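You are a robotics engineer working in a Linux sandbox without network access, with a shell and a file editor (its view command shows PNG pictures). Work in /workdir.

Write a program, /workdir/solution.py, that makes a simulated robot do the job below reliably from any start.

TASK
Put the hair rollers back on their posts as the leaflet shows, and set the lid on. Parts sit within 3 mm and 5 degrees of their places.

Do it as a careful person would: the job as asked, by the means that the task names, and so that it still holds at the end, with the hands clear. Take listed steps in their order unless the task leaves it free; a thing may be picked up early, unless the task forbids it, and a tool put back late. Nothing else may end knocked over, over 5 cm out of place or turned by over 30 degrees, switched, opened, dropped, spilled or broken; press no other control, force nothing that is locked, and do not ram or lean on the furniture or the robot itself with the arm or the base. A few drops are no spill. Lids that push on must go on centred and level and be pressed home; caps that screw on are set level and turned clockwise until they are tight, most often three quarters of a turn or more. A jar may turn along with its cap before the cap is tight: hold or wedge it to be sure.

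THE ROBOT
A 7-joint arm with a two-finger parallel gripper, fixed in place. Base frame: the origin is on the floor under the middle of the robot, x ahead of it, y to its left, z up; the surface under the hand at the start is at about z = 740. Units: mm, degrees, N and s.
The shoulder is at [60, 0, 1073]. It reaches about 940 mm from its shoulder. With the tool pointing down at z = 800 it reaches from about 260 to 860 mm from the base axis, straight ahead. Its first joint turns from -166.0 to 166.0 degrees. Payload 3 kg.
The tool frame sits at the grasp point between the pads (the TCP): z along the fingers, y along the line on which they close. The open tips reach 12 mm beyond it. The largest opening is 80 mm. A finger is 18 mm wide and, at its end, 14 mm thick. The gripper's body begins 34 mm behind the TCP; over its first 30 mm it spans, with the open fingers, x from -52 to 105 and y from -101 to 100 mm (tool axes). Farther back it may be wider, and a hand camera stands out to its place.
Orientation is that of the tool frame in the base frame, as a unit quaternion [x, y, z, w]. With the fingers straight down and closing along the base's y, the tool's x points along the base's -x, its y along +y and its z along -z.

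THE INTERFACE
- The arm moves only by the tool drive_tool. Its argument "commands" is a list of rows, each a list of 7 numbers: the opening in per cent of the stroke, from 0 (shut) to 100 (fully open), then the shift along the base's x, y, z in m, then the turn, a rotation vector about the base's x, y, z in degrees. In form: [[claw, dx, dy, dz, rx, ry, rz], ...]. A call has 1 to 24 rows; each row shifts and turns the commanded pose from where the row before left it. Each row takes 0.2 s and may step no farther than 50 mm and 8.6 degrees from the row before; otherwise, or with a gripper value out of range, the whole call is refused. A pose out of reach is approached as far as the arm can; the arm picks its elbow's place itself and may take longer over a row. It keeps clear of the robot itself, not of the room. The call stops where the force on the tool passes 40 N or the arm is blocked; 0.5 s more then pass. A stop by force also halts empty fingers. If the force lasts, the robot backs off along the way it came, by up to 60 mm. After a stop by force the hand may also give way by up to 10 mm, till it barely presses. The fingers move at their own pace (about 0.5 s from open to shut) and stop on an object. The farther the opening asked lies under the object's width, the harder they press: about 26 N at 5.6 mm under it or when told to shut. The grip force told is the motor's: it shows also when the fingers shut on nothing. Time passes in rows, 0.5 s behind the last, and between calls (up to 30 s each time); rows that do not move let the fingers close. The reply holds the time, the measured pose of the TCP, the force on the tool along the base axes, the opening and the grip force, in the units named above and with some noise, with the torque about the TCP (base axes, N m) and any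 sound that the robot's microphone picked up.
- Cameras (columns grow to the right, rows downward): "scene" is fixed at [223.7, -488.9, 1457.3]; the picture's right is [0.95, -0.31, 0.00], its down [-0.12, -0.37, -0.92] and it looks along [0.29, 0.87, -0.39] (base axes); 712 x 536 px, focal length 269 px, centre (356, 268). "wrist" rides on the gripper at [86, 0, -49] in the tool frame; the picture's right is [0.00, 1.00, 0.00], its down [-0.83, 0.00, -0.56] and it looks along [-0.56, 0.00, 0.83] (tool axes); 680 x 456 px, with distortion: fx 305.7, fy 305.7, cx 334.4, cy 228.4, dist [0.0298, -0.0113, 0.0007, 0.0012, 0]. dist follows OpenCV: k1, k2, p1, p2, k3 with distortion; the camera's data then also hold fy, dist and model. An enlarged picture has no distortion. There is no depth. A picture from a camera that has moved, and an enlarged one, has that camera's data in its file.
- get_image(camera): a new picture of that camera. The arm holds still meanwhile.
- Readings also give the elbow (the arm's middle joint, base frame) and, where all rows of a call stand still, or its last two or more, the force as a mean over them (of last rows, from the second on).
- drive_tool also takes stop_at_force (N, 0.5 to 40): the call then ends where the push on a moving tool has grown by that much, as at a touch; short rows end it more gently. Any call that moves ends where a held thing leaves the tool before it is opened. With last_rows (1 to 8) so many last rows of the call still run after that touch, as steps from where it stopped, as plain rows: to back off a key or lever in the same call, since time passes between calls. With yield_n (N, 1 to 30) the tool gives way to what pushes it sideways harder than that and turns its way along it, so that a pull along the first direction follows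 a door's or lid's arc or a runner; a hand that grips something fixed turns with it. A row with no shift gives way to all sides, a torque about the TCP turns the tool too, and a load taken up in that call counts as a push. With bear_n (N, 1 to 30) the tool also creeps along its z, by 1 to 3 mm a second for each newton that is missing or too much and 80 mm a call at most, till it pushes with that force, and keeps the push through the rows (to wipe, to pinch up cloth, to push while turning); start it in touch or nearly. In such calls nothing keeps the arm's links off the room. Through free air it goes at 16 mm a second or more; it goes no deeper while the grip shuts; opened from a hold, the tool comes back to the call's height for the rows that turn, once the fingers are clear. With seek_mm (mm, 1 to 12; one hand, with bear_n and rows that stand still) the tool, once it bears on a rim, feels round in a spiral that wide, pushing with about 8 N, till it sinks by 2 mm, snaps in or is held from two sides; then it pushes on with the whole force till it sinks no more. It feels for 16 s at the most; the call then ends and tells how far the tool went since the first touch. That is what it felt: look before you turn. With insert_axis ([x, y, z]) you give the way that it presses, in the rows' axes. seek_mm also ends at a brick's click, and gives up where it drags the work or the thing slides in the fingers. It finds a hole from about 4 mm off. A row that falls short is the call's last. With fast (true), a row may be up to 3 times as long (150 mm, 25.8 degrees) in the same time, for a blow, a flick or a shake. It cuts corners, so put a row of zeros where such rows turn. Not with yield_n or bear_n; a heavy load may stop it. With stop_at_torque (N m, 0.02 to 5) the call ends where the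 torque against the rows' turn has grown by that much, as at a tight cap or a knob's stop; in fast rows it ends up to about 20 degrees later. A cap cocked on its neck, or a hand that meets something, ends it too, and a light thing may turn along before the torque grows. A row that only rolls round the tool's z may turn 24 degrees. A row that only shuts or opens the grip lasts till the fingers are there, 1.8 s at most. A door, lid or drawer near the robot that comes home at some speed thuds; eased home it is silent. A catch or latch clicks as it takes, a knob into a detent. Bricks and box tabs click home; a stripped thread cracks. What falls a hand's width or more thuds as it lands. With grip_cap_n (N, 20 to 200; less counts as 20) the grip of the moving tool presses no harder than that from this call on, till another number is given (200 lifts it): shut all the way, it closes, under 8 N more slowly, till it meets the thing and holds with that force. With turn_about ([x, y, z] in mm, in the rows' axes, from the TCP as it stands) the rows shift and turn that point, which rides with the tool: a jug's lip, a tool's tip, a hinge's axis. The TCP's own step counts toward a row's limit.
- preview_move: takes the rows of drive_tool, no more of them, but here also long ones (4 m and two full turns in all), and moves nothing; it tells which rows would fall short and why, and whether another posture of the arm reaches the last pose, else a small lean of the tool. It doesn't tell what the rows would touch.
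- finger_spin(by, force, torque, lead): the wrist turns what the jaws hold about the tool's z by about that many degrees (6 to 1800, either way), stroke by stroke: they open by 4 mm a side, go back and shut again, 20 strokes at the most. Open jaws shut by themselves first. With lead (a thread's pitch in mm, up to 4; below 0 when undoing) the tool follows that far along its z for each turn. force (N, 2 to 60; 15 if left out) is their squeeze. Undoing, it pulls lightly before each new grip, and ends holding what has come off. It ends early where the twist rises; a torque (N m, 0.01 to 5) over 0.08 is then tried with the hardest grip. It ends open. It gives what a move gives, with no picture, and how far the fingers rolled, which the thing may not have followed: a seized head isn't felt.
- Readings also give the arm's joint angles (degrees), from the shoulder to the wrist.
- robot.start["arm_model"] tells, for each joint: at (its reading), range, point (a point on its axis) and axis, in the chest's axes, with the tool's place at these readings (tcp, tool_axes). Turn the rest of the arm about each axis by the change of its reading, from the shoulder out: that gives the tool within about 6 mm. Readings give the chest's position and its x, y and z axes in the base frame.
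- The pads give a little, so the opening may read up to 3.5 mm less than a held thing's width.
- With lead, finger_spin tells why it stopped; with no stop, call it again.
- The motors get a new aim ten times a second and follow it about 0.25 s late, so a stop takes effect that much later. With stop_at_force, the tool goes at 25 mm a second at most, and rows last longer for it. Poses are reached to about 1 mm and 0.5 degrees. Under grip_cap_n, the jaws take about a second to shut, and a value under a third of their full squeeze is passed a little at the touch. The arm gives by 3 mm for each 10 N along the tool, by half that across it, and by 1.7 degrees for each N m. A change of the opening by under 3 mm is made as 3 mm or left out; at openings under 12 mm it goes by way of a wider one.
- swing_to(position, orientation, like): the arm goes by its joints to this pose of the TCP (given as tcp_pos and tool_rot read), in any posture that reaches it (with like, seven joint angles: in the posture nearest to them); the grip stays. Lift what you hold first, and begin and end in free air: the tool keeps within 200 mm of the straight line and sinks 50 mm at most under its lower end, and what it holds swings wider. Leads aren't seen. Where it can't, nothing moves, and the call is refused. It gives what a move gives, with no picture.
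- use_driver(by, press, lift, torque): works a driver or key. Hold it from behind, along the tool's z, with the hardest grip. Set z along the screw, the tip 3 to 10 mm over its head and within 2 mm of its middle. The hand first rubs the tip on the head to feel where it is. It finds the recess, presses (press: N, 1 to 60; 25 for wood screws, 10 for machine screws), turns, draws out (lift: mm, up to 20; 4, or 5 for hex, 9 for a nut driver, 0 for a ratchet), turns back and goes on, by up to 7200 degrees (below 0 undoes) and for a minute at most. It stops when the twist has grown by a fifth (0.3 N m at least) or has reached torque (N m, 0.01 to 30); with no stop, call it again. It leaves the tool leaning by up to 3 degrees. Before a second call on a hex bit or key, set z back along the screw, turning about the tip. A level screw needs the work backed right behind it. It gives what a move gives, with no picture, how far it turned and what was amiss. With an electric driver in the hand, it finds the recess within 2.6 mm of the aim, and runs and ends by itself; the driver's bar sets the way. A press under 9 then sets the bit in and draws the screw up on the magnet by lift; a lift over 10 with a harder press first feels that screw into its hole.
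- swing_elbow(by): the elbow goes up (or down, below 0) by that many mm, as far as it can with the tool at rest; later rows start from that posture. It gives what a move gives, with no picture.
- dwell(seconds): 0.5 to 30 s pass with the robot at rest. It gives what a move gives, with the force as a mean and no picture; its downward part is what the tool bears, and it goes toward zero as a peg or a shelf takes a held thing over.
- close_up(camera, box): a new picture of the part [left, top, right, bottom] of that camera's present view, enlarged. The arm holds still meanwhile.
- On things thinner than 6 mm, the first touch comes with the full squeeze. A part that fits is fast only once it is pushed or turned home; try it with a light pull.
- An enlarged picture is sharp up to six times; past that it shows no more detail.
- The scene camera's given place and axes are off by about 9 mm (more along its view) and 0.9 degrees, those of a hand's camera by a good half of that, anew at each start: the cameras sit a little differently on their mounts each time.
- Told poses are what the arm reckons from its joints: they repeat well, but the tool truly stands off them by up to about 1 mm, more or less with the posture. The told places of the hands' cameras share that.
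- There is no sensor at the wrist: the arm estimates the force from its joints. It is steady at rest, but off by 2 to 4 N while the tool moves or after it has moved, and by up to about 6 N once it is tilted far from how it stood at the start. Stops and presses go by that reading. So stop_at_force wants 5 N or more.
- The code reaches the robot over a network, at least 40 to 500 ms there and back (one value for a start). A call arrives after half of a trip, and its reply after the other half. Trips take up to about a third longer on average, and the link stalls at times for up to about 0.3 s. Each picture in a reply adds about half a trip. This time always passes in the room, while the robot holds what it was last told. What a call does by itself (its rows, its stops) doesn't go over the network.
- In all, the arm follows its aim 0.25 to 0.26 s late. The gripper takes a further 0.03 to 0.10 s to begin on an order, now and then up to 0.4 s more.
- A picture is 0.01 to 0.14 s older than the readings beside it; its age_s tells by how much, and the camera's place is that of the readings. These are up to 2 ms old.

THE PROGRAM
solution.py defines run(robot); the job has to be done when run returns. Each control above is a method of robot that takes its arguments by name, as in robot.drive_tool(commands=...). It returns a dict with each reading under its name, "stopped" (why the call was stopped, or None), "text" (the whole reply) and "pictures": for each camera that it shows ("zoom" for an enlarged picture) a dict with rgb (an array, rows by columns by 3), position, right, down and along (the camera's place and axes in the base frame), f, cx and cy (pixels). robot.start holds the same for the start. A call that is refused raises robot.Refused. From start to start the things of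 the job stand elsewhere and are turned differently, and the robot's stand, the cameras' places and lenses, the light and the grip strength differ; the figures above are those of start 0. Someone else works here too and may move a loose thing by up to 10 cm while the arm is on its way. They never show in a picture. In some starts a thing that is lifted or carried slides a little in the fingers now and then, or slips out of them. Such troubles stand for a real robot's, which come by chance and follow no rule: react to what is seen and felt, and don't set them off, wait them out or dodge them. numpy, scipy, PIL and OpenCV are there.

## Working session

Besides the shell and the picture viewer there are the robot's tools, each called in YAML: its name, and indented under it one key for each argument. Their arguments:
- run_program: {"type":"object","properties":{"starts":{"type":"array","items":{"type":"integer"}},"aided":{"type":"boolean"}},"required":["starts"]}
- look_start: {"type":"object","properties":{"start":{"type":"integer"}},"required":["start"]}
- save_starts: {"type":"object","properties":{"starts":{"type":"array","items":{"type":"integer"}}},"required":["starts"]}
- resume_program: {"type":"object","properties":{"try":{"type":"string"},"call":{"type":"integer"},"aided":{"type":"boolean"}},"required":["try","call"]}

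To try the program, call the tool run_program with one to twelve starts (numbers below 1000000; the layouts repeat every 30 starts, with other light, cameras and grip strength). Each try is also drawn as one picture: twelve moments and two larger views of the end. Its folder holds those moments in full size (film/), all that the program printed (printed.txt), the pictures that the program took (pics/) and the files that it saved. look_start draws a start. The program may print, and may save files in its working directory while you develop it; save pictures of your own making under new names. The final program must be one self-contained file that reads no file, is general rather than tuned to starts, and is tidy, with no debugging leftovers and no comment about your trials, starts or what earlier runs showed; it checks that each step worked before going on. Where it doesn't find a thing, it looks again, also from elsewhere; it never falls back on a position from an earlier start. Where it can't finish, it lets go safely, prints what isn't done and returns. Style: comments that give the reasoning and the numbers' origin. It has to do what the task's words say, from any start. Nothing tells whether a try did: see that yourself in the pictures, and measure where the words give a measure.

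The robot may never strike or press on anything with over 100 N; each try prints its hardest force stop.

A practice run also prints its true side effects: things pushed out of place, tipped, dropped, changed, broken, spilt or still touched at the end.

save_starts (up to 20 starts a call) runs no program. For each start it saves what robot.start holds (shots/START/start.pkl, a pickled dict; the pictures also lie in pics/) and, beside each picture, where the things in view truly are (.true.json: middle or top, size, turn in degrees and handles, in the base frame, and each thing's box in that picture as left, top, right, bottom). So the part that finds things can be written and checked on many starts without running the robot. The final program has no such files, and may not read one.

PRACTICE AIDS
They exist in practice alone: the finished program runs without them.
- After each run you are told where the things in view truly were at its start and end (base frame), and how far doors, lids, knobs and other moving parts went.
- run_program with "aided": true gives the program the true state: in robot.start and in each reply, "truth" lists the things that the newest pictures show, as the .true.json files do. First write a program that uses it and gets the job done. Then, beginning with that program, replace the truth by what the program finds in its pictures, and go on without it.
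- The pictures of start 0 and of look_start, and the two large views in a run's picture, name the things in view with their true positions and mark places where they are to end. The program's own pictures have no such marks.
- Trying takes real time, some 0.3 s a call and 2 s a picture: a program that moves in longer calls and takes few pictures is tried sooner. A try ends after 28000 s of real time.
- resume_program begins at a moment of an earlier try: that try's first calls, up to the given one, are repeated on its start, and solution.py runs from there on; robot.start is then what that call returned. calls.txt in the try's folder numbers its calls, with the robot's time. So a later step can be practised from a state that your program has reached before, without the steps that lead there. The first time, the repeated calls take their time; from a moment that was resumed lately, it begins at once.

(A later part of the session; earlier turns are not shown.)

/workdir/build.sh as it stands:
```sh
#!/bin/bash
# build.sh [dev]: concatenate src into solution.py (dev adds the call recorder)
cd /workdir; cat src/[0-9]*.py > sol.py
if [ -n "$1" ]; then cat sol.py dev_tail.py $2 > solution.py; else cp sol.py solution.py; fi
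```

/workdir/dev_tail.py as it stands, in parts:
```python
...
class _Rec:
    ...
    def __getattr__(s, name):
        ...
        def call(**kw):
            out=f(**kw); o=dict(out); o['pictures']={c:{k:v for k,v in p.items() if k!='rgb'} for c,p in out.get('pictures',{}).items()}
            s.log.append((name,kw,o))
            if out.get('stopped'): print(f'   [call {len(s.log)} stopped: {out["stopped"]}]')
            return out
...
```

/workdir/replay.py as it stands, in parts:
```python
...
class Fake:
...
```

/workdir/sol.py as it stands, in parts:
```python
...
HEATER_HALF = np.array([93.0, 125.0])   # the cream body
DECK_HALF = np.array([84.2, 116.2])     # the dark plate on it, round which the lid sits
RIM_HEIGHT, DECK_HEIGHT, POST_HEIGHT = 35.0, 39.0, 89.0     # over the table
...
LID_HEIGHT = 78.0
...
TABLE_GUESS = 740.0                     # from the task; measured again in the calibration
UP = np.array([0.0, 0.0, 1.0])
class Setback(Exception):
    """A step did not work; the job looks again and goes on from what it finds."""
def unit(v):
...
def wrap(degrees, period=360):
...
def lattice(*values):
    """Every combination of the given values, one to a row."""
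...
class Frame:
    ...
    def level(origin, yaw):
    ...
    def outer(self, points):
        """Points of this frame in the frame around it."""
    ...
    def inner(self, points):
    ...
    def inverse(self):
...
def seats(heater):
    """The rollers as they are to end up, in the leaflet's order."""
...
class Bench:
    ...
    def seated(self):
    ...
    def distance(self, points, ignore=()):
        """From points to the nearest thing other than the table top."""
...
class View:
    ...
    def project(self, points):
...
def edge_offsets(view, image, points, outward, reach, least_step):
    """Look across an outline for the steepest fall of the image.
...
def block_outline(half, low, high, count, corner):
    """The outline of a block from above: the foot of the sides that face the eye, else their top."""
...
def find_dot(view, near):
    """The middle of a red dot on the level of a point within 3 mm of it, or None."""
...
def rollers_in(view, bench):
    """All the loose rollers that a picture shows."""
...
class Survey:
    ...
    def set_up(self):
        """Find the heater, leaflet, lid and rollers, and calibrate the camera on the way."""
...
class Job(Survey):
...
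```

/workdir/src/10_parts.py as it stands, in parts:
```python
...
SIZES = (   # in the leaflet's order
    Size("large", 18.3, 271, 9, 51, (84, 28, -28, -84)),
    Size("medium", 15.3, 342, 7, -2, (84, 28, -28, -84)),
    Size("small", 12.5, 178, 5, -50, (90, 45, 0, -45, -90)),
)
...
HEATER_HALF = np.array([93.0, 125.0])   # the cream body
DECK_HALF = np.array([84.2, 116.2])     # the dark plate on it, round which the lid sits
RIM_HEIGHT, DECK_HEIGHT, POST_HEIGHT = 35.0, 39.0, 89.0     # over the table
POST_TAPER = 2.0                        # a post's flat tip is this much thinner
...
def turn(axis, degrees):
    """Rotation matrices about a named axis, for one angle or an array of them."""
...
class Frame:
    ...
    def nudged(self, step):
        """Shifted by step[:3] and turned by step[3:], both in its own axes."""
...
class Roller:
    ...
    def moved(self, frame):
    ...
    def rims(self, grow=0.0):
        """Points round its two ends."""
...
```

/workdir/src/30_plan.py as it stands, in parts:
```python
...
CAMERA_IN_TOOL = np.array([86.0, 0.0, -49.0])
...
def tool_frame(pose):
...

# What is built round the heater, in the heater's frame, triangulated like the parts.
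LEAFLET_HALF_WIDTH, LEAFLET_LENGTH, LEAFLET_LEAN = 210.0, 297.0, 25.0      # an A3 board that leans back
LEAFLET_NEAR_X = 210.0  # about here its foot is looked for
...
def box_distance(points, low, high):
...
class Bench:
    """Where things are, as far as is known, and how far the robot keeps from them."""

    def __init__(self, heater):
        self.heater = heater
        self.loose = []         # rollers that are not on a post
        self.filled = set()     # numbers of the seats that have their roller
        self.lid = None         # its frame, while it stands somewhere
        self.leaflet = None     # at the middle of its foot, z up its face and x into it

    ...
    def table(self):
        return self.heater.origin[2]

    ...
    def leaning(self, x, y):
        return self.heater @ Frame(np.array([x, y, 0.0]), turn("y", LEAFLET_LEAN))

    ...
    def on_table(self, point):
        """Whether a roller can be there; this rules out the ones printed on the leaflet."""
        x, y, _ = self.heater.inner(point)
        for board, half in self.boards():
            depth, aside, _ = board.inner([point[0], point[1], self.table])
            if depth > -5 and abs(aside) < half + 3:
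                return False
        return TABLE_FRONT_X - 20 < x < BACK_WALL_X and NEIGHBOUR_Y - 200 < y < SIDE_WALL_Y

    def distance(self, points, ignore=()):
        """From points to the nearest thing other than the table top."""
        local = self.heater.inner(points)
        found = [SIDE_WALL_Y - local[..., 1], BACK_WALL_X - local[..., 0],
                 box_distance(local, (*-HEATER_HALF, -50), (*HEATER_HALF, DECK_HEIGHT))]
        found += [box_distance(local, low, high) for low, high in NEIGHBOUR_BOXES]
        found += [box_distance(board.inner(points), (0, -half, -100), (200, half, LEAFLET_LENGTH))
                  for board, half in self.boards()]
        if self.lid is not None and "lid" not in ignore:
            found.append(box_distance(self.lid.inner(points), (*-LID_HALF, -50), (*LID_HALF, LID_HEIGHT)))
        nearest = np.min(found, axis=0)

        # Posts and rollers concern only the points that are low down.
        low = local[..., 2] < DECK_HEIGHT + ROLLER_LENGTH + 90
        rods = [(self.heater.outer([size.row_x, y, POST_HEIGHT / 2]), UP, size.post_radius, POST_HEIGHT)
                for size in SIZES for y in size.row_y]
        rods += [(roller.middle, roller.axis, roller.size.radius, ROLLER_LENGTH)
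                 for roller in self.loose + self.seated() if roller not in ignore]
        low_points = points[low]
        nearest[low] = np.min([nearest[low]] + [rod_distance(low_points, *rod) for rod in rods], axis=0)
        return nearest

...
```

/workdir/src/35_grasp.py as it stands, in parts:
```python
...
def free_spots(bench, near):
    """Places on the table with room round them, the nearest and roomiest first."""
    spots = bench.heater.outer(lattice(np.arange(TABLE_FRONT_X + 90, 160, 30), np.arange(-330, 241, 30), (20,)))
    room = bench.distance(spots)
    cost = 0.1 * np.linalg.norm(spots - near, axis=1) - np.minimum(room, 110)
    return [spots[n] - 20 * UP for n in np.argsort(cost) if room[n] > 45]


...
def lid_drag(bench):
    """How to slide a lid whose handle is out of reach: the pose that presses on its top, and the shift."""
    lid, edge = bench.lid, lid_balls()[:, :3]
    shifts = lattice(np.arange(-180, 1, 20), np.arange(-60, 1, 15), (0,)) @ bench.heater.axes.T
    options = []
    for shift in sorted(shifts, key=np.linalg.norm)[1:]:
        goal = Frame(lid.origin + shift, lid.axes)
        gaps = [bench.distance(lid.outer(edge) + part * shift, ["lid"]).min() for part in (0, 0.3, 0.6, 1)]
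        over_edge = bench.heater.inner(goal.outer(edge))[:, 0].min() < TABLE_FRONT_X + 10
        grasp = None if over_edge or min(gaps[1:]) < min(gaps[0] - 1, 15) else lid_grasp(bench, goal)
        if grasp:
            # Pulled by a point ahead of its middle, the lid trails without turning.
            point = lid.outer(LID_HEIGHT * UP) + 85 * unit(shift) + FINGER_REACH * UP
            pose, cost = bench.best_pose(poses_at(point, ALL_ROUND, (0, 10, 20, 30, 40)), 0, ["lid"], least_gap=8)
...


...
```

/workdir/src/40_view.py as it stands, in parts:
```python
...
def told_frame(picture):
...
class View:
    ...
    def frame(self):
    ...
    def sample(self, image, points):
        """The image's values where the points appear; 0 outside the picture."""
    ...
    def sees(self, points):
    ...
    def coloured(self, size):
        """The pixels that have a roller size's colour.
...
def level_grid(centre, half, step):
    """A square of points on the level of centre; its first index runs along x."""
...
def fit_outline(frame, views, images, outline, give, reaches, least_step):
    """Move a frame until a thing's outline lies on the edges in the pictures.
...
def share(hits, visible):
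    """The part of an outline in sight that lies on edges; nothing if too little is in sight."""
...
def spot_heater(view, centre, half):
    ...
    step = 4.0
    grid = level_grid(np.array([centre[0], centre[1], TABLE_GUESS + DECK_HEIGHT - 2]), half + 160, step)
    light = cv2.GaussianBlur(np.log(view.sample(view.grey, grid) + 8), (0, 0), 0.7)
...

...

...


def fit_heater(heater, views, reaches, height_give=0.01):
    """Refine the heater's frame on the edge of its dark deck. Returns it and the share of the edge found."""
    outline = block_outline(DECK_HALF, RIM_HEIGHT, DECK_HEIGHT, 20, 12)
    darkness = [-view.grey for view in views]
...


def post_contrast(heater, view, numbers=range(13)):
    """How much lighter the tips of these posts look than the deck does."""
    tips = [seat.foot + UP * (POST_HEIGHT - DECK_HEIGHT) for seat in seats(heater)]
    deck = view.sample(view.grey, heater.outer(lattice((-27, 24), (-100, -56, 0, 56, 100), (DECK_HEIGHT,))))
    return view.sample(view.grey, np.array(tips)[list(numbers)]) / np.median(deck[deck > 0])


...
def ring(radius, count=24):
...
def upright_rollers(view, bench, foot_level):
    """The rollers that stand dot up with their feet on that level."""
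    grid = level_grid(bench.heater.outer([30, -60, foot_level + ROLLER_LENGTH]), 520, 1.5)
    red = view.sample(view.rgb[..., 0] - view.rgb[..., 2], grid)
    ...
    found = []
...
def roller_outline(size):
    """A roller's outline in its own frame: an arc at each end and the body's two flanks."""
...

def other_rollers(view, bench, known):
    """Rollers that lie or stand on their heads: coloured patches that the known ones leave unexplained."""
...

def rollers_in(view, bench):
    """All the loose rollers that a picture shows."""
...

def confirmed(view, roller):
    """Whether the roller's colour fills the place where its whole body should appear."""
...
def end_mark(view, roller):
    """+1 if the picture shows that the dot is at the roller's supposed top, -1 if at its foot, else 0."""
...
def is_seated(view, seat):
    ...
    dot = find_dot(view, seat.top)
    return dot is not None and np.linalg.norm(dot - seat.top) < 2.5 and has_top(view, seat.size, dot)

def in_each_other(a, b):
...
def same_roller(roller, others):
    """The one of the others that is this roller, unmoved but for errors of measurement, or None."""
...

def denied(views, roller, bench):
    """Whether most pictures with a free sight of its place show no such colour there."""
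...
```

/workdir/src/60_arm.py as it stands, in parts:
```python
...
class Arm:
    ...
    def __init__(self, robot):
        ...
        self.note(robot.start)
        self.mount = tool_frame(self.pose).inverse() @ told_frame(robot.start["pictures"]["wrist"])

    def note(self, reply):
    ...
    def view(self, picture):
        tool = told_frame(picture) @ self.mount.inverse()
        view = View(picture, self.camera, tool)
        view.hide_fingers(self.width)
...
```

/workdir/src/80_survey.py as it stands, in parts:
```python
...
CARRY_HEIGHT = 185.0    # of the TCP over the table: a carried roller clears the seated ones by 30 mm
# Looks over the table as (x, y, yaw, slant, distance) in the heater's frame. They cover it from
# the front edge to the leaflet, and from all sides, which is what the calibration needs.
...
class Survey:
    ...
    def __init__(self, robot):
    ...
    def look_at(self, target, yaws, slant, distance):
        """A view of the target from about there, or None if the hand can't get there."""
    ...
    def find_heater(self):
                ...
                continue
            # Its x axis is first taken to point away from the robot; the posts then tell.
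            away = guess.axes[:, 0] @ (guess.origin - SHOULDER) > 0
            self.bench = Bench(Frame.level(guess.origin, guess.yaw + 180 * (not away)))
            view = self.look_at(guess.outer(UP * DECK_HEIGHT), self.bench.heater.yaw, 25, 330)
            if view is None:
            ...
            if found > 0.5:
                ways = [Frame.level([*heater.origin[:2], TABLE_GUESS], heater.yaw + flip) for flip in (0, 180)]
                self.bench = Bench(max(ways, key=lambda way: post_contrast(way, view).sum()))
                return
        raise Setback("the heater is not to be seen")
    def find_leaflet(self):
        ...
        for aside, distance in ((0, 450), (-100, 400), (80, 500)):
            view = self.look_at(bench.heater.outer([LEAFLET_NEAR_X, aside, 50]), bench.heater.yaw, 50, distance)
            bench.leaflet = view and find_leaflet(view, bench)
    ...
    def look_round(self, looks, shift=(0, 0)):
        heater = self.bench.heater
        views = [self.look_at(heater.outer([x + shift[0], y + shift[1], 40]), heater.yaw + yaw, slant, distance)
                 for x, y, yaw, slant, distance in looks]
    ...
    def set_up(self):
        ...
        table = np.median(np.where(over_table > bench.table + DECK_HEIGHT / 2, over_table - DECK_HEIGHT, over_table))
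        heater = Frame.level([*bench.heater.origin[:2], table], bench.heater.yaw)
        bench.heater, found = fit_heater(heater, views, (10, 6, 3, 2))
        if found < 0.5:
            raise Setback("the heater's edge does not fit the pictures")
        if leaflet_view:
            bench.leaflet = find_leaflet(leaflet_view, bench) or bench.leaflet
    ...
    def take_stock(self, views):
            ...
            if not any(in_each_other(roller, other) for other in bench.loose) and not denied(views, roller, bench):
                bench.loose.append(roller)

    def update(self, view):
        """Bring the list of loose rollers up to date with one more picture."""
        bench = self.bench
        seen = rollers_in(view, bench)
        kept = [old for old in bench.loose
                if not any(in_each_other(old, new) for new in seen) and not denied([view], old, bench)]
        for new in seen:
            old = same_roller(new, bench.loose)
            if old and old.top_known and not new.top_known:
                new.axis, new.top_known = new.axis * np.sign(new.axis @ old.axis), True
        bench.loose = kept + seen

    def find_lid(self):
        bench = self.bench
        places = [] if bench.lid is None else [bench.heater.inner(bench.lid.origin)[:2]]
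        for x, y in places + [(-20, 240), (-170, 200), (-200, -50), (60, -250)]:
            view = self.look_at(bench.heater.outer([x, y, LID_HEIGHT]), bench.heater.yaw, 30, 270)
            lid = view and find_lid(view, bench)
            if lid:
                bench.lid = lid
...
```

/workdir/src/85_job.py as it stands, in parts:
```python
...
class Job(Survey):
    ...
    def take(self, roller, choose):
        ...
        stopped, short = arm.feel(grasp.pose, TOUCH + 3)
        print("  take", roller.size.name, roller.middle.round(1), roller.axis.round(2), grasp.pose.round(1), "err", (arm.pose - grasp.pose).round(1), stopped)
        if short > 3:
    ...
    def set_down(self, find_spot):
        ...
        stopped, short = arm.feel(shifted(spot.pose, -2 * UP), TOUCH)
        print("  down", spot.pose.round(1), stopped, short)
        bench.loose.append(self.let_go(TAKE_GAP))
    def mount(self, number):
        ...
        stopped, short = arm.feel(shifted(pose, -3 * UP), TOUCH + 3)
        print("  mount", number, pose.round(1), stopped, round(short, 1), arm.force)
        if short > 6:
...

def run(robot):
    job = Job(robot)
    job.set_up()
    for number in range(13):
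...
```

```bash
cd /workdir && python - <<'E'
def sub(p,*pairs):
    s=open(p).read()
    for a,b in pairs:
        assert a in s,(p,a)
        s=s.replace(a,b)
    open(p,'w').write(s)
sub('src/30_plan.py',
('''    def __init__(self, heater):
        self.heater = heater
''','''    def __init__(self, site):
        self.site = site        # under the heater as first found, with x away from the robot
        self.heater = site
'''),
("return self.heater.origin[2]","return self.site.origin[2]"),
("return self.heater @ Frame(np.array([x, y, 0.0])","return self.site @ Frame(np.array([x, y, 0.0])"),
("x, y, _ = self.heater.inner(point)","x, y, _ = self.site.inner(point)"),
("local = self.heater.inner(points)","local = self.site.inner(points)"),
("box_distance(local, (*-HEATER_HALF, -50)","box_distance(self.heater.inner(points), (*-HEATER_HALF, -50)"),
("# What is built round the heater, in the heater's frame, triangulated like the parts.","# What is built round the heater's site, triangulated like the parts."),
)
sub('src/35_grasp.py',
("spots = bench.heater.outer(lattice","spots = bench.site.outer(lattice"),
("@ bench.heater.axes.T","@ bench.site.axes.T"),
("over_edge = bench.heater.inner","over_edge = bench.site.inner"))
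sub('src/40_view.py',
("level_grid(bench.heater.outer([30, -60","level_grid(bench.site.outer([30, -60"),
('''def post_contrast(heater, view, numbers=range(13)):
    """How much lighter the tips of these posts look than the deck does."""
    tips = [seat.foot + UP * (POST_HEIGHT - DECK_HEIGHT) for seat in seats(heater)]
    deck = view.sample(view.grey, heater.outer(lattice((-27, 24), (-100, -56, 0, 56, 100), (DECK_HEIGHT,))))
    return view.sample(view.grey, np.array(tips)[list(numbers)]) / np.median(deck[deck > 0])
''','''def posts_fit(heater, views):
    """How well the pictures bear out this way round of the heater: a post's tip is lighter than all round it."""
    steps = []
    for view in views:
        for seat in seats(heater):
            tip = seat.foot + UP * (POST_HEIGHT - DECK_HEIGHT)
            points = tip + np.vstack([ring(1), ring(seat.size.post_radius + 2)])
            if view.sees(points).all():
                inside, around = np.log(view.sample(view.grey, points) + 8).reshape(2, -1)
                steps.append(np.clip(inside.mean() - np.median(around), -0.3, 0.3))
    return np.sum(steps)
'''))
sub('src/60_arm.py',
('''        self.mount = tool_frame(self.pose).inverse() @ told_frame(robot.start["pictures"]["wrist"])
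''','''        tool, told = tool_frame(self.pose), told_frame(robot.start["pictures"]["wrist"])
        self.mount = Frame(CAMERA_IN_TOOL, tool.axes.T @ told.axes)
        # The part of the told camera place's error that stays put in the base frame as the hand turns.
        self.drift = told.origin - tool.outer(CAMERA_IN_TOOL)
'''),
('''        tool = told_frame(picture) @ self.mount.inverse()
''','''        picture = dict(picture, position=picture["position"] - self.drift)
        tool = told_frame(picture) @ self.mount.inverse()
'''))
sub('src/80_survey.py',
('''            # Its x axis is first taken to point away from the robot; the posts then tell.
''',''),
("self.bench.heater.yaw, 25, 330)","self.bench.site.yaw, 25, 330)"),
('''                ways = [Frame.level([*heater.origin[:2], TABLE_GUESS], heater.yaw + flip) for flip in (0, 180)]
                self.bench = Bench(max(ways, key=lambda way: post_contrast(way, view).sum()))
''','''                yaw = self.bench.site.yaw + wrap(heater.yaw - self.bench.site.yaw, 180)
                self.bench = Bench(Frame.level([*heater.origin[:2], TABLE_GUESS], yaw))
'''),
("bench.heater.outer([LEAFLET_NEAR_X, aside, 50]), bench.heater.yaw,","bench.site.outer([LEAFLET_NEAR_X, aside, 50]), bench.site.yaw,"),
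('''        heater = self.bench.heater
        views = [self.look_at(heater.outer([x + shift[0], y + shift[1], 40]), heater.yaw + yaw''','''        site = self.bench.site
        views = [self.look_at(site.outer([x + shift[0], y + shift[1], 40]), site.yaw + yaw'''),
('''        heater = Frame.level([*bench.heater.origin[:2], table], bench.heater.yaw)
        bench.heater, found = fit_heater(heater, views, (10, 6, 3, 2))
        if found < 0.5:
            raise Setback("the heater's edge does not fit the pictures")
''','''        bench.site, found = fit_heater(Frame.level([*bench.site.origin[:2], table], bench.site.yaw), views, (10, 6, 3, 2))
        if found < 0.5:
            raise Setback("the heater's edge does not fit the pictures")
        bench.heater = max((bench.site @ Frame.level((0, 0, 0), flip) for flip in (0, 180)),
                           key=lambda heater: posts_fit(heater, views))
        print("posts", [posts_fit(bench.site @ Frame.level((0, 0, 0), flip), views).round(1) for flip in (0, 180)], bench.site.origin.round(1), camera.error.round(2), miss)
'''),
("[bench.heater.inner(bench.lid.origin)[:2]]","[bench.site.inner(bench.lid.origin)[:2]]"),
("bench.heater.outer([x, y, LID_HEIGHT]), bench.heater.yaw,","bench.site.outer([x, y, LID_HEIGHT]), bench.site.yaw,"),
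("in the heater's frame. They cover","from the heater's site. They cover"))
sub('dev_tail.py',('''{out["stopped"]}]''','''{out["stopped"][:60]}]'''))
sub('src/85_job.py',('.round(1), stopped)','.round(1), bool(stopped))'),('print("  down", spot.pose.round(1), stopped, short)','print("  down", spot.pose.round(1), bool(stopped), round(short, 1))'),('pose.round(1), stopped, round','pose.round(1), bool(stopped), round'),('def run(robot):\n','def run(robot):\n    np.set_printoptions(suppress=True)\n'))
E
./build.sh dev && python -c "import solution"
```

```text
(no output)
```

run_program:
  starts: [2]

```text
start 2: the program crashed; ended at 164 s after 73 calls; force stops 0; side effects: none; picture: runs/010_start2/film.png
truly, at the start (base frame, mm): large hair roller middle [539.0, 210.0, 771.0], turned 102.0 degrees; large hair roller middle [468.0, 25.0, 771.0], turned 125.0 degrees; large hair roller middle [650.0, 178.0, 771.0], turned 92.0 degrees; large hair roller middle [801.0, 142.0, 771.0], turned 91.0 degrees; medium hair roller middle [589.0, 117.0, 771.0], turned 79.0 degrees; medium hair roller middle [696.0, 71.0, 771.0], turned 99.0 degrees; medium hair roller middle [795.0, 281.0, 771.0], turned 107.0 degrees; medium hair roller middle [832.0, 58.0, 755.0], turned 117.0 degrees; small hair roller middle [487.0, 133.0, 771.0], turned 55.0 degrees; small hair roller middle [481.0, 234.0, 771.0], turned 108.0 degrees; small hair roller middle [560.0, 58.0, 771.0], turned 10.0 degrees; small hair roller middle [638.0, 111.0, 771.0], turned 83.0 degrees; small hair roller middle [724.0, 171.0, 752.0], turned -19.0 degrees; clear lid middle [519.0, 613.0, 789.0], turned -1.0 degrees; roller heater middle [635.0, 380.0, 784.0], turned -90.0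 degrees
truly, at the end (base frame, mm): large hair roller middle [686.0, 408.0, 812.0], turned 123.0 degrees; large hair roller middle [686.0, 353.0, 812.0], turned 169.0 degrees; large hair roller middle [686.0, 464.0, 812.0], turned 114.0 degrees; large hair roller middle [801.0, 142.0, 771.0], turned 91.0 degrees; medium hair roller middle [589.0, 117.0, 771.0], turned 79.0 degrees; medium hair roller middle [696.0, 71.0, 771.0], turned 99.0 degrees; medium hair roller middle [795.0, 281.0, 771.0], turned 107.0 degrees; medium hair roller middle [832.0, 58.0, 755.0], turned 117.0 degrees; small hair roller middle [487.0, 133.0, 771.0], turned 55.0 degrees; small hair roller middle [481.0, 234.0, 771.0], turned 108.0 degrees; small hair roller middle [560.0, 58.0, 771.0], turned 10.0 degrees; small hair roller middle [638.0, 111.0, 771.0], turned 83.0 degrees; small hair roller middle [724.0, 171.0, 752.0], turned -19.0 degrees; clear lid middle [519.0, 613.0, 789.0], turned -1.0 degrees; white pump middle [742.0, -30.0, 812.0], turned 90.0 degrees; white pump middle [680.0, -30.0, 812.0], turned 90.0 degrees
posts [np.float32(8.7), np.float32(3.7)] [635.5 379.4 740.4] [-0.36 -3.68  2.38 -0.1   0.41  0.22] 0.08969288279965523
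  take large [650.6 177.4 771.4] [0. 0. 1.] [650.6 177.4 794.4  15.    0.    0. ] err [ 0.   0.4  1.3  0.1 -0.1 -0.2] False
  load 36.9 [ 0.2 -0.6 24.3] [-0.001 -0.005 -1.   ] fit [ 0.6  0.3 24.2] [ 0.004 -0.005 -1.   ] 0.68
  load 36.9 [ 0.2 -0.6 24.3] [-0.001 -0.005 -1.   ] fit [ 0.   0.4 24.3] [-0.038 -0.003 -0.999] 0.7
  heater [0.4 1.  0. ] -0.0 0.94
   [call 34 stopped: stopped in row 13: the force on the tool changed by as much ]
  mount 0 [686.2 464.1 834.7  37.5  -0.1  -0.3] True 4.9 [3.3 0.5 1.9]
  seated True [ 1.   2.2 -0. ]
  take large [539.8 210.2 771.4] [0. 0. 1.] [539.8 210.2 794.4  22.5   0.    0. ] err [ 0.3  0.5 -0.3 -0.1 -0.1  0.3] False
  load 37.2 [ 0.1 -0.5 22.6] [ 0.002 -0.001 -1.   ] fit [ 1.1  0.2 22.3] [-0.012 -0.004 -1.   ] 0.7
  load 37.2 [ 0.1 -0.5 22.6] [ 0.002 -0.001 -1.   ] fit [ 0.5  0.2 22.9] [-0.026 -0.002 -1.   ] 0.48
  heater [0.2 1.1 0. ] 0.21 0.74
  mount 1 [686.3 407.9 833.   45.    0.1  -0.1] False 5.1 [-0.2 -1.6  8.6]
  seated True [ 1.2  1.9 -0. ]
  take large [467.6  25.1 771.4] [0. 0. 1.] [467.6  25.1 794.4   0.    0.    0. ] err [-0.   0.3 -0.2 -0.   0.   0.3] False
  load 38.1 [-0.1 -0.6 22.2] [-0.     0.006 -1.   ] fit [ 0.3 -0.  22.4] [-0.01  0.01 -1.  ] 0.71
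  load 38.1 [-0.1 -0.6 22.2] [-0.     0.006 -1.   ] fit [ 0.4  0.2 22.3] [-0.022  0.024 -0.999] 0.49
  heater [0.3 0.1 0. ] 0.19 0.77
   [call 65 stopped: stopped in row 13: the force on the tool changed by as much ]
  mount 2 [686.1 351.7 832.6  45.   -0.    0.4] True 5.2 [ 1.7 -0.1  0.4]
  seated False [ 0.9  2.5 -0. ]
  end 1 0
  end -1 None
Traceback (most recent call last):
  File "solution.py", line 1558, in run
    try: body(rec)
         ~~~~^^^^^
  File "solution.py", line 1539, in run
    job.step(number)
    ~~~~~~~~^^^^^^^^
  File "solution.py", line 1529, in step
    self.take(roller, lambda roller: carrying_grasp(bench, roller))
    ~~~~~~~~~^^^^^^^^^^^^^^^^^^^^^^^^^^^^^^^^^^^^^^^^^^^^^^^^^^^^^^
  File "solution.py", line 1432, in take
    raise Setback("the roller is not where it was, or is shut in")
<run_path>.Setback: the roller is not where it was, or is shut in
```

```bash
cd /workdir && cat > t_rep.py <<'E'
import sys,replay,numpy as np
np.set_printoptions(suppress=True,linewidth=170)
import sol
from sol import *
def job_after_setup(run):
    r=replay.Fake(run); j=Job(r); j.set_up(); return j,r
def show(b): print([(r.size.name[0],r.middle[:2].round().tolist(),r.axis.round(1).tolist() if not r.upright else 'up',r.top_known) for r in b.loose])
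def draw(view,pts,col=(0,255,0),im=None,k=2):
    if im is None: im=cv2.resize(np.clip(view.rgb,0,255).astype(np.uint8)[...,::-1],None,fx=k,fy=k,interpolation=cv2.INTER_CUBIC)
    for p in (view.project(pts)+0.5)*k-0.5: cv2.circle(im,tuple(np.round(p*8).astype(int)),8,col,-1,cv2.LINE_AA,3)
    return im
E
python - <<'E'
from t_rep import *
run='010_start2'
j,r=job_after_setup(run); b=j.bench; show(b); print(r.n)
V=replay.views(run,j.arm); print({n:v.file[-13:-10] for n,v in V.items()})
for n,v in V.items():
    if n>r.n: print(n,[(x.size.name[0],x.middle[:2].round().tolist(),x.axis.round(1).tolist()) for x in rollers_in(v,b) if not x.top_known])
E
python mont.py v/a.png 3 0.7 $(ls runs/010_start2/pics/*wrist.png | tail -9)
```

```text
posts [np.float32(8.7), np.float32(3.7)] [635.5 379.4 740.4] [-0.36 -3.68  2.38 -0.1   0.41  0.22] 0.08969288279965523
[('m', [795.0, 281.0], 'up', True), ('l', [651.0, 177.0], 'up', True), ('s', [639.0, 111.0], 'up', True), ('l', [540.0, 210.0], 'up', True), ('l', [801.0, 141.0], 'up', True), ('m', [696.0, 71.0], 'up', True), ('m', [589.0, 117.0], 'up', True), ('s', [481.0, 234.0], 'up', True), ('s', [487.0, 133.0], 'up', True), ('s', [560.0, 58.0], 'up', True), ('l', [468.0, 25.0], 'up', True), ('s', [724.0, 171.0], [0.3, 0.9, -0.0], False), ('m', [832.0, 58.0], [0.9, 0.5, 0.0], False)]
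23
{2: '002', 4: '004', 6: '007', 8: '009', 10: '012', 12: '014', 14: '017', 16: '019', 19: '023', 21: '025', 23: '028', 25: '031', 29: '036', 32: '040', 38: '047', 40: '050', 44: '055', 47: '059', 54: '067', 56: '070', 60: '075', 63: '078', 69: '086', 71: '088', 73: '090'}
25 [('s', [724.0, 171.0], [0.3, 0.9, 0.0])]
29 [('m', [589.0, 118.0], [-0.0, 0.0, -1.0]), ('s', [639.0, 111.0], [-0.0, 0.0, -1.0])]
32 []
38 [('l', [687.0, 465.0], [0.0, -0.0, -1.0]), ('m', [795.0, 281.0], [0.0, -0.0, -1.0])]
40 [('l', [814.0, 139.0], [-1.0, 0.1, 0.0]), ('m', [796.0, 281.0], [0.0, -0.0, -1.0]), ('s', [560.0, 58.0], [0.0, 0.0, -1.0])]
44 [('m', [589.0, 117.0], [0.0, 0.0, -1.0]), ('s', [486.0, 133.0], [0.0, 0.0, -1.0])]
47 [('m', [795.0, 281.0], [-0.0, -0.0, -1.0])]
54 [('m', [795.0, 281.0], [-0.0, -0.0, -1.0])]
56 [('m', [698.0, 71.0], [0.0, 0.0, -1.0]), ('s', [560.0, 58.0], [0.0, -0.0, -1.0])]
60 [('s', [486.0, 133.0], [0.0, -0.0, -1.0])]
63 []
69 []
71 [('m', [832.0, 58.0], [0.9, 0.4, 0.0]), ('s', [724.0, 171.0], [0.3, 0.9, 0.0])]
73 [('m', [832.0, 57.0], [0.9, 0.5, 0.0]), ('s', [725.0, 171.0], [0.3, 0.9, 0.0])]
```

View /workdir/v/a.png

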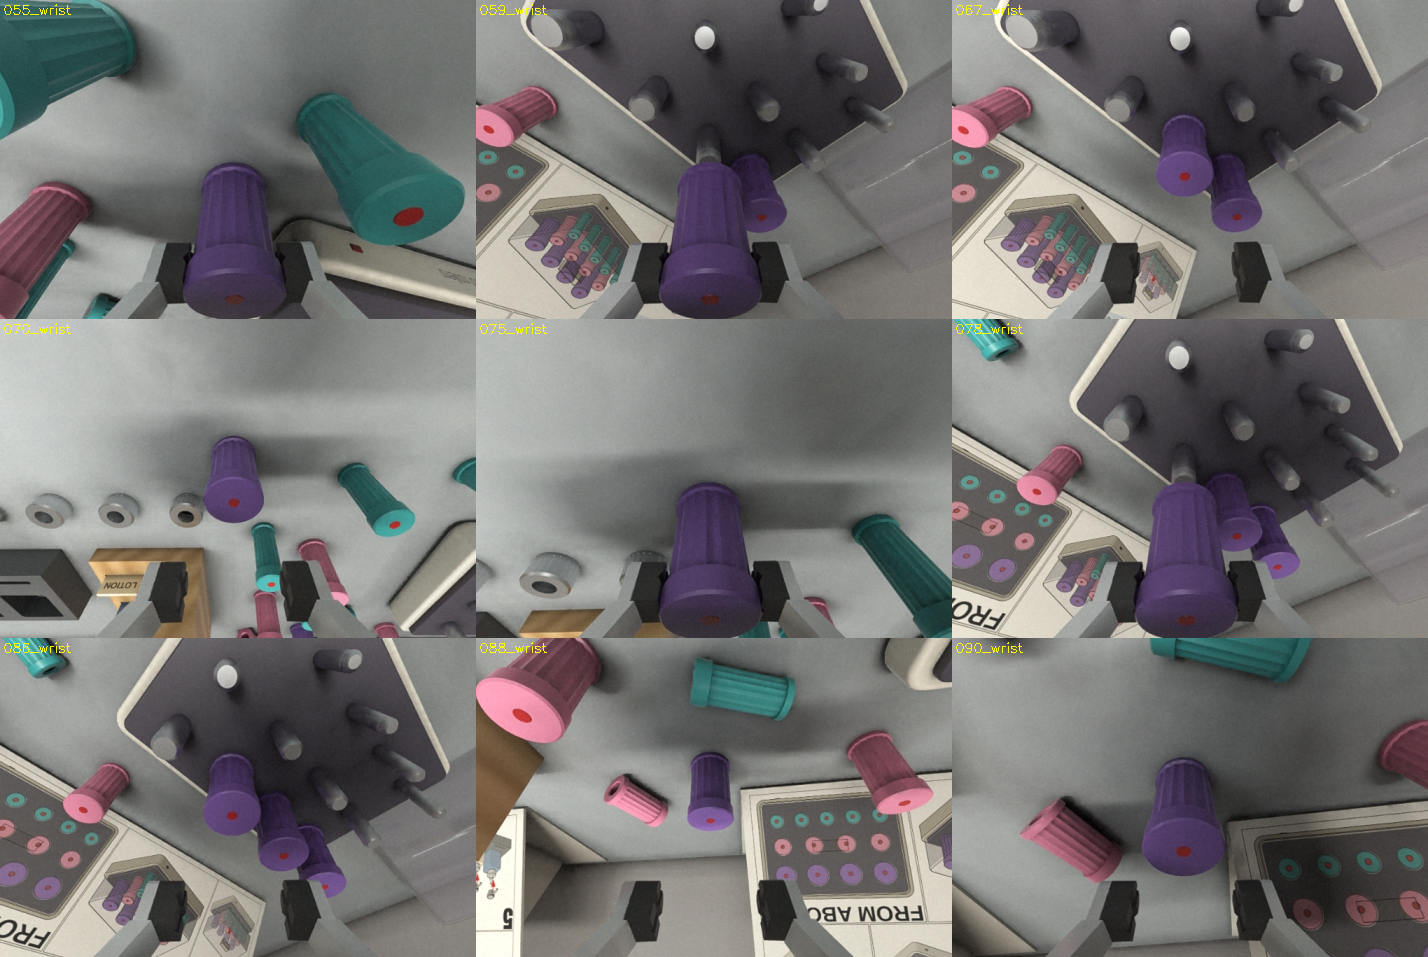

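```bash
cd /workdir && python - <<'E' 2>&1 | grep -v posts
from t_rep import *
import sol
for run in ['010_start2']:
    j,r=job_after_setup(run); b=j.bench
    V=replay.views(run,j.arm)
    seat=seats(b.heater)[0]
    A=0;c=0
    for n in (38,47,54,63,69):
        d=find_dot(V[n],seat.top+2*UP)
        if d is None: continue
        e=V[n].frame.origin; u=unit(d-e); P=np.eye(3)-np.outer(u,u); A=A+P; c=c+P@e; print(n,d-seat.top)
    print(np.linalg.solve(A,c)-seat.top)
    use=[V[n] for n in (2,6,8,10,12,14,16,19,21,23,32,38,47,54,63,69) ]
    def f(x,col=False):
        out=[]
        for v in use:
            H=Frame.level([x[0],x[1],b.table],x[2])
            eye=H.inner(v.frame.origin)
            pts,tan,nor=block_outline(np.array(x[3:5]),x[5],x[6],20,12)(eye)
            o=unit(np.cross(pts-eye,tan)); o*=np.sign(np.sum(o*nor,1,keepdims=True))
            off,ok=edge_offsets(v,-v.grey,H.outer(pts),o@H.axes.T,3,25)
            out.append(np.c_[pts,o,off,pts[:,2]==x[5]][ok])
        return np.vstack(out)
    x=np.array([*b.site.origin[:2],b.site.yaw,*DECK_HALF,35,39.])
    for it in range(5):
        D=f(x); p,o,off,low=D[:,:3],D[:,3:6],D[:,6],D[:,7]
        J=np.c_[o[:,0],o[:,1],np.radians(np.cross(p,o)[:,2]),o[:,0]*np.sign(p[:,0])*(np.abs(p[:,0])>x[3]-.1),o[:,1]*np.sign(p[:,1])*(np.abs(p[:,1])>x[4]-.1),o[:,2]*low,o[:,2]*(1-low)]
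        s=least_squares(lambda s:J@s-off,np.zeros(7),loss='cauchy',f_scale=.3); x=x+s.x; print(x.round(2),len(off),np.median(np.abs(s.fun)).round(2))
E
```

```text
38 [-0.19617726  1.24962473  2.00004549]
47 [-0.35445688  0.83942113  2.0000432 ]
54 [-0.27294156  0.97063813  1.99996407]
[-0.00057212  1.44782718  1.52615593]
[635.5  379.87  -0.04  84.22 116.36  33.98  39.68] 749 0.13
[635.5  379.87  -0.04  84.21 116.36  33.98  39.67] 750 0.14
[635.5  379.87  -0.04  84.21 116.36  33.98  39.67] 750 0.14
[635.5  379.87  -0.04  84.21 116.36  33.98  39.67] 750 0.14
[635.5  379.87  -0.04  84.21 116.36  33.98  39.67] 750 0.14
```

```bash
cd /workdir && cat > ed.py <<'E'
def sub(p,*pairs):
    s=open(p).read()
    for a,b in pairs:
        assert a in s,(p,a)
        s=s.replace(a,b)
    open(p,'w').write(s)
def cut(p,a,b,new):
    """replace from the start of a up to the start of b"""
    s=open(p).read(); i=s.index(a); j=s.index(b,i) if b else len(s)
    open(p,'w').write(s[:i]+new+s[j:])
E
python - <<'E'
from ed import *
sub('src/10_parts.py',("35.0, 39.0, 89.0","34.5, 41.0, 89.0"),("[84.2, 116.2]","[84.2, 116.3]"))
sub('src/40_view.py',
("block_outline(DECK_HALF, RIM_HEIGHT, DECK_HEIGHT, 20, 12)","block_outline(DECK_HALF, RIM_HEIGHT, DECK_HEIGHT - 1, 20, 12)     # its upper edge is eased"),
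("TABLE_GUESS + DECK_HEIGHT - 2]","TABLE_GUESS + RIM_HEIGHT + 2]"),
("np.linalg.norm(dot - seat.top) < 2.5","np.linalg.norm(dot - seat.top) < 3"),
('''def other_rollers(view, bench, known):''','''def fit_held(held, view):
    """Where a roller (in the tool frame) now is in the fingers, and the share of its outline found.

    The pads let it slide in their plane and turn about the closing line, and nothing else.
    """
    def outline(eye):
        points, tangents, sides = roller_outline(held.size)(own.inner(eye))
        return own.outer(points), tangents @ own.axes.T, sides @ own.axes.T

    own, tint, fits = held.frame(), view.tint(held.size), []
    for x, z, pitch in sorted(lattice((0, -5, 5), (0, 7), (0, -12, 12)), key=np.count_nonzero):
        guess = view.tool.nudged(np.array([x, 0, z, 0, pitch, 0]))
        tool, hits, visible = fit_outline(guess, [view], [tint], outline, np.array([2, 0.2, 2, 0.2, 3, 0.2]),
                                          (5, 3, 2, 1.5), 8)
        fits.append((held.moved(view.tool.inverse() @ tool), share(hits, visible)))
        if fits[0][1] > 0.75:       # it is plainly where it was
            break
    return max(fits, key=lambda fit: fit[1])


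def other_rollers(view, bench, known):'''),
)
cut('src/40_view.py','def rollers_in(view, bench):','def confirmed','''def rollers_in(view, bench, hidden=()):
    """The loose rollers that a picture shows, but for known ones that it shows only in part."""
    standing = [roller for roller in upright_rollers(view, bench, 0) if confirmed(view, roller)]
    return standing + other_rollers(view, bench, [*standing, *hidden, *bench.seated()])


''')
cut('src/40_view.py','def denied(views, roller, bench):',None,'''def in_sight(view, points, roller, bench):
    """Which of a roller's points are in the picture, near enough, and not behind something else."""
    eye = view.frame.origin
    lines = points[:, None] + np.linspace(0.03, 0.6, 40)[:, None] * (eye - points[:, None])
    free = bench.distance(lines, [roller]).min(axis=1) > 1
    return view.sees(points) & free & (np.linalg.norm(points - eye, axis=1) < 520)


def denied(views, roller, bench):
    """Whether most pictures with a free sight of its place show no such colour there."""
    spine = roller.middle + np.linspace(-20, 20, 5)[:, None] * roller.axis
    votes = []
    for view in views:
        free = in_sight(view, spine, roller, bench)
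        if free.sum() >= 3:
            votes.append(view.sample(view.coloured(roller.size), spine[free]).mean() < 0.5)
    return len(votes) > 0 and np.mean(votes) > 0.5
''')
cut('src/80_survey.py','    def update(self, view):','    def find_lid','''    def update(self, view):
        """Bring the list of loose rollers up to date with one more picture."""
        bench = self.bench
        kept = [old for old in bench.loose if not denied([view], old, bench)]
        seen = rollers_in(view, bench, [old for old in kept if not in_sight(view, old.rims(), old, bench).all()])
        for new in seen:
            old = same_roller(new, kept)
            if old and old.top_known and not new.top_known:
                new.axis, new.top_known = new.axis * np.sign(new.axis @ old.axis), True
        bench.loose = seen + [old for old in kept if not any(in_each_other(old, new) for new in seen)]
        self.read_ends([view])

    def read_ends(self, views):
        for roller in self.bench.loose:
            votes = 0 if roller.top_known else sum(end_mark(view, roller) for view in views)
            if votes:
                roller.axis, roller.top_known = np.sign(votes) * roller.axis, True

''')
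sub('src/80_survey.py',('''                bench.loose.append(roller)
''','''                bench.loose.append(roller)
        self.read_ends(views)
'''))
E
./build.sh dev; python - <<'E' 2>&1 | grep -v posts
from t_rep import *
run='010_start2'
j,r=job_after_setup(run); b=j.bench; show(b)
V=replay.views(run,j.arm)
import time
for n,mid in ((29,24.3),(32,24.3),(44,22.6),(47,22.6),(60,22.2),(63,22.2)):
    h=Roller(SIZES[0],np.array([0,0,mid]),-UP); t=time.time(); f,s=fit_held(h,V[n]); print(n,f.middle.round(1),f.axis.round(3),round(s,2),round(time.time()-t,2))
    h=Roller(SIZES[0],np.array([4,0,mid-4]),turn('y',-8)@-UP); f,s=fit_held(h,V[n]); print('   ',f.middle.round(1),f.axis.round(3),round(s,2))
ims=[]
for n,mid in ((44,22.6),(47,22.6),(63,22.2)):
    v=V[n]; h=Roller(SIZES[0],np.array([0,0,mid]),-UP).moved(v.tool); fr=h.frame(); p,_,_=roller_outline(h.size)(fr.inner(v.frame.origin))
    im=draw(v,fr.outer(p),k=3)[600:1368,750:1260]
    t=cv2.resize(np.clip(v.tint(h.size)*5,0,255).astype(np.uint8),None,fx=3,fy=3,interpolation=cv2.INTER_CUBIC)[600:1368,750:1260]
    ims+=[im]; tt=cv2.cvtColor(t,cv2.COLOR_GRAY2BGR)
cv2.imwrite('v/a.png',np.hstack(ims[:2]+[tt]))
E
```

```text
[('m', [795.0, 281.0], 'up', True), ('l', [651.0, 177.0], 'up', True), ('s', [639.0, 111.0], 'up', True), ('l', [540.0, 210.0], 'up', True), ('l', [801.0, 141.0], 'up', True), ('m', [696.0, 71.0], 'up', True), ('m', [589.0, 117.0], 'up', True), ('s', [481.0, 234.0], 'up', True), ('s', [487.0, 133.0], 'up', True), ('s', [560.0, 58.0], 'up', True), ('l', [468.0, 25.0], 'up', True), ('s', [724.0, 171.0], [0.3, 0.9, -0.0], False), ('m', [832.0, 58.0], [0.9, 0.5, 0.0], True)]
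29 [ 3.   0.  25.1] [ 0.15  -0.    -0.989] 0.72 0.07
    [ 2.4  0.  27.3] [ 0.169 -0.    -0.986] 0.76
32 [ 0.4  0.1 24.5] [-0.007 -0.001 -1.   ] 0.74 0.08
    [ 2.9 -0.  19.2] [-0.066 -0.    -0.998] 0.82
44 [ 0.8 -0.  29.4] [ 0.197  0.    -0.98 ] 0.69 0.07
    [ 5.4 -0.  19.4] [ 0.113  0.    -0.994] 0.82
47 [ 2.7  0.  21.8] [ 0.04  -0.    -0.999] 0.59 0.06
    [ 3.1  0.  17.7] [-0.071 -0.    -0.998] 0.73
60 [ 2.2 -0.  21.4] [ 0.045  0.    -0.999] 0.76 0.07
    [ 5.3  0.  18.7] [ 0.114 -0.    -0.994] 0.81
63 [ 2.5  0.  21.3] [ 0.043  0.    -0.999] 0.59 0.07
    [ 5.4 -0.  18.9] [ 0.114  0.    -0.994] 0.62
```

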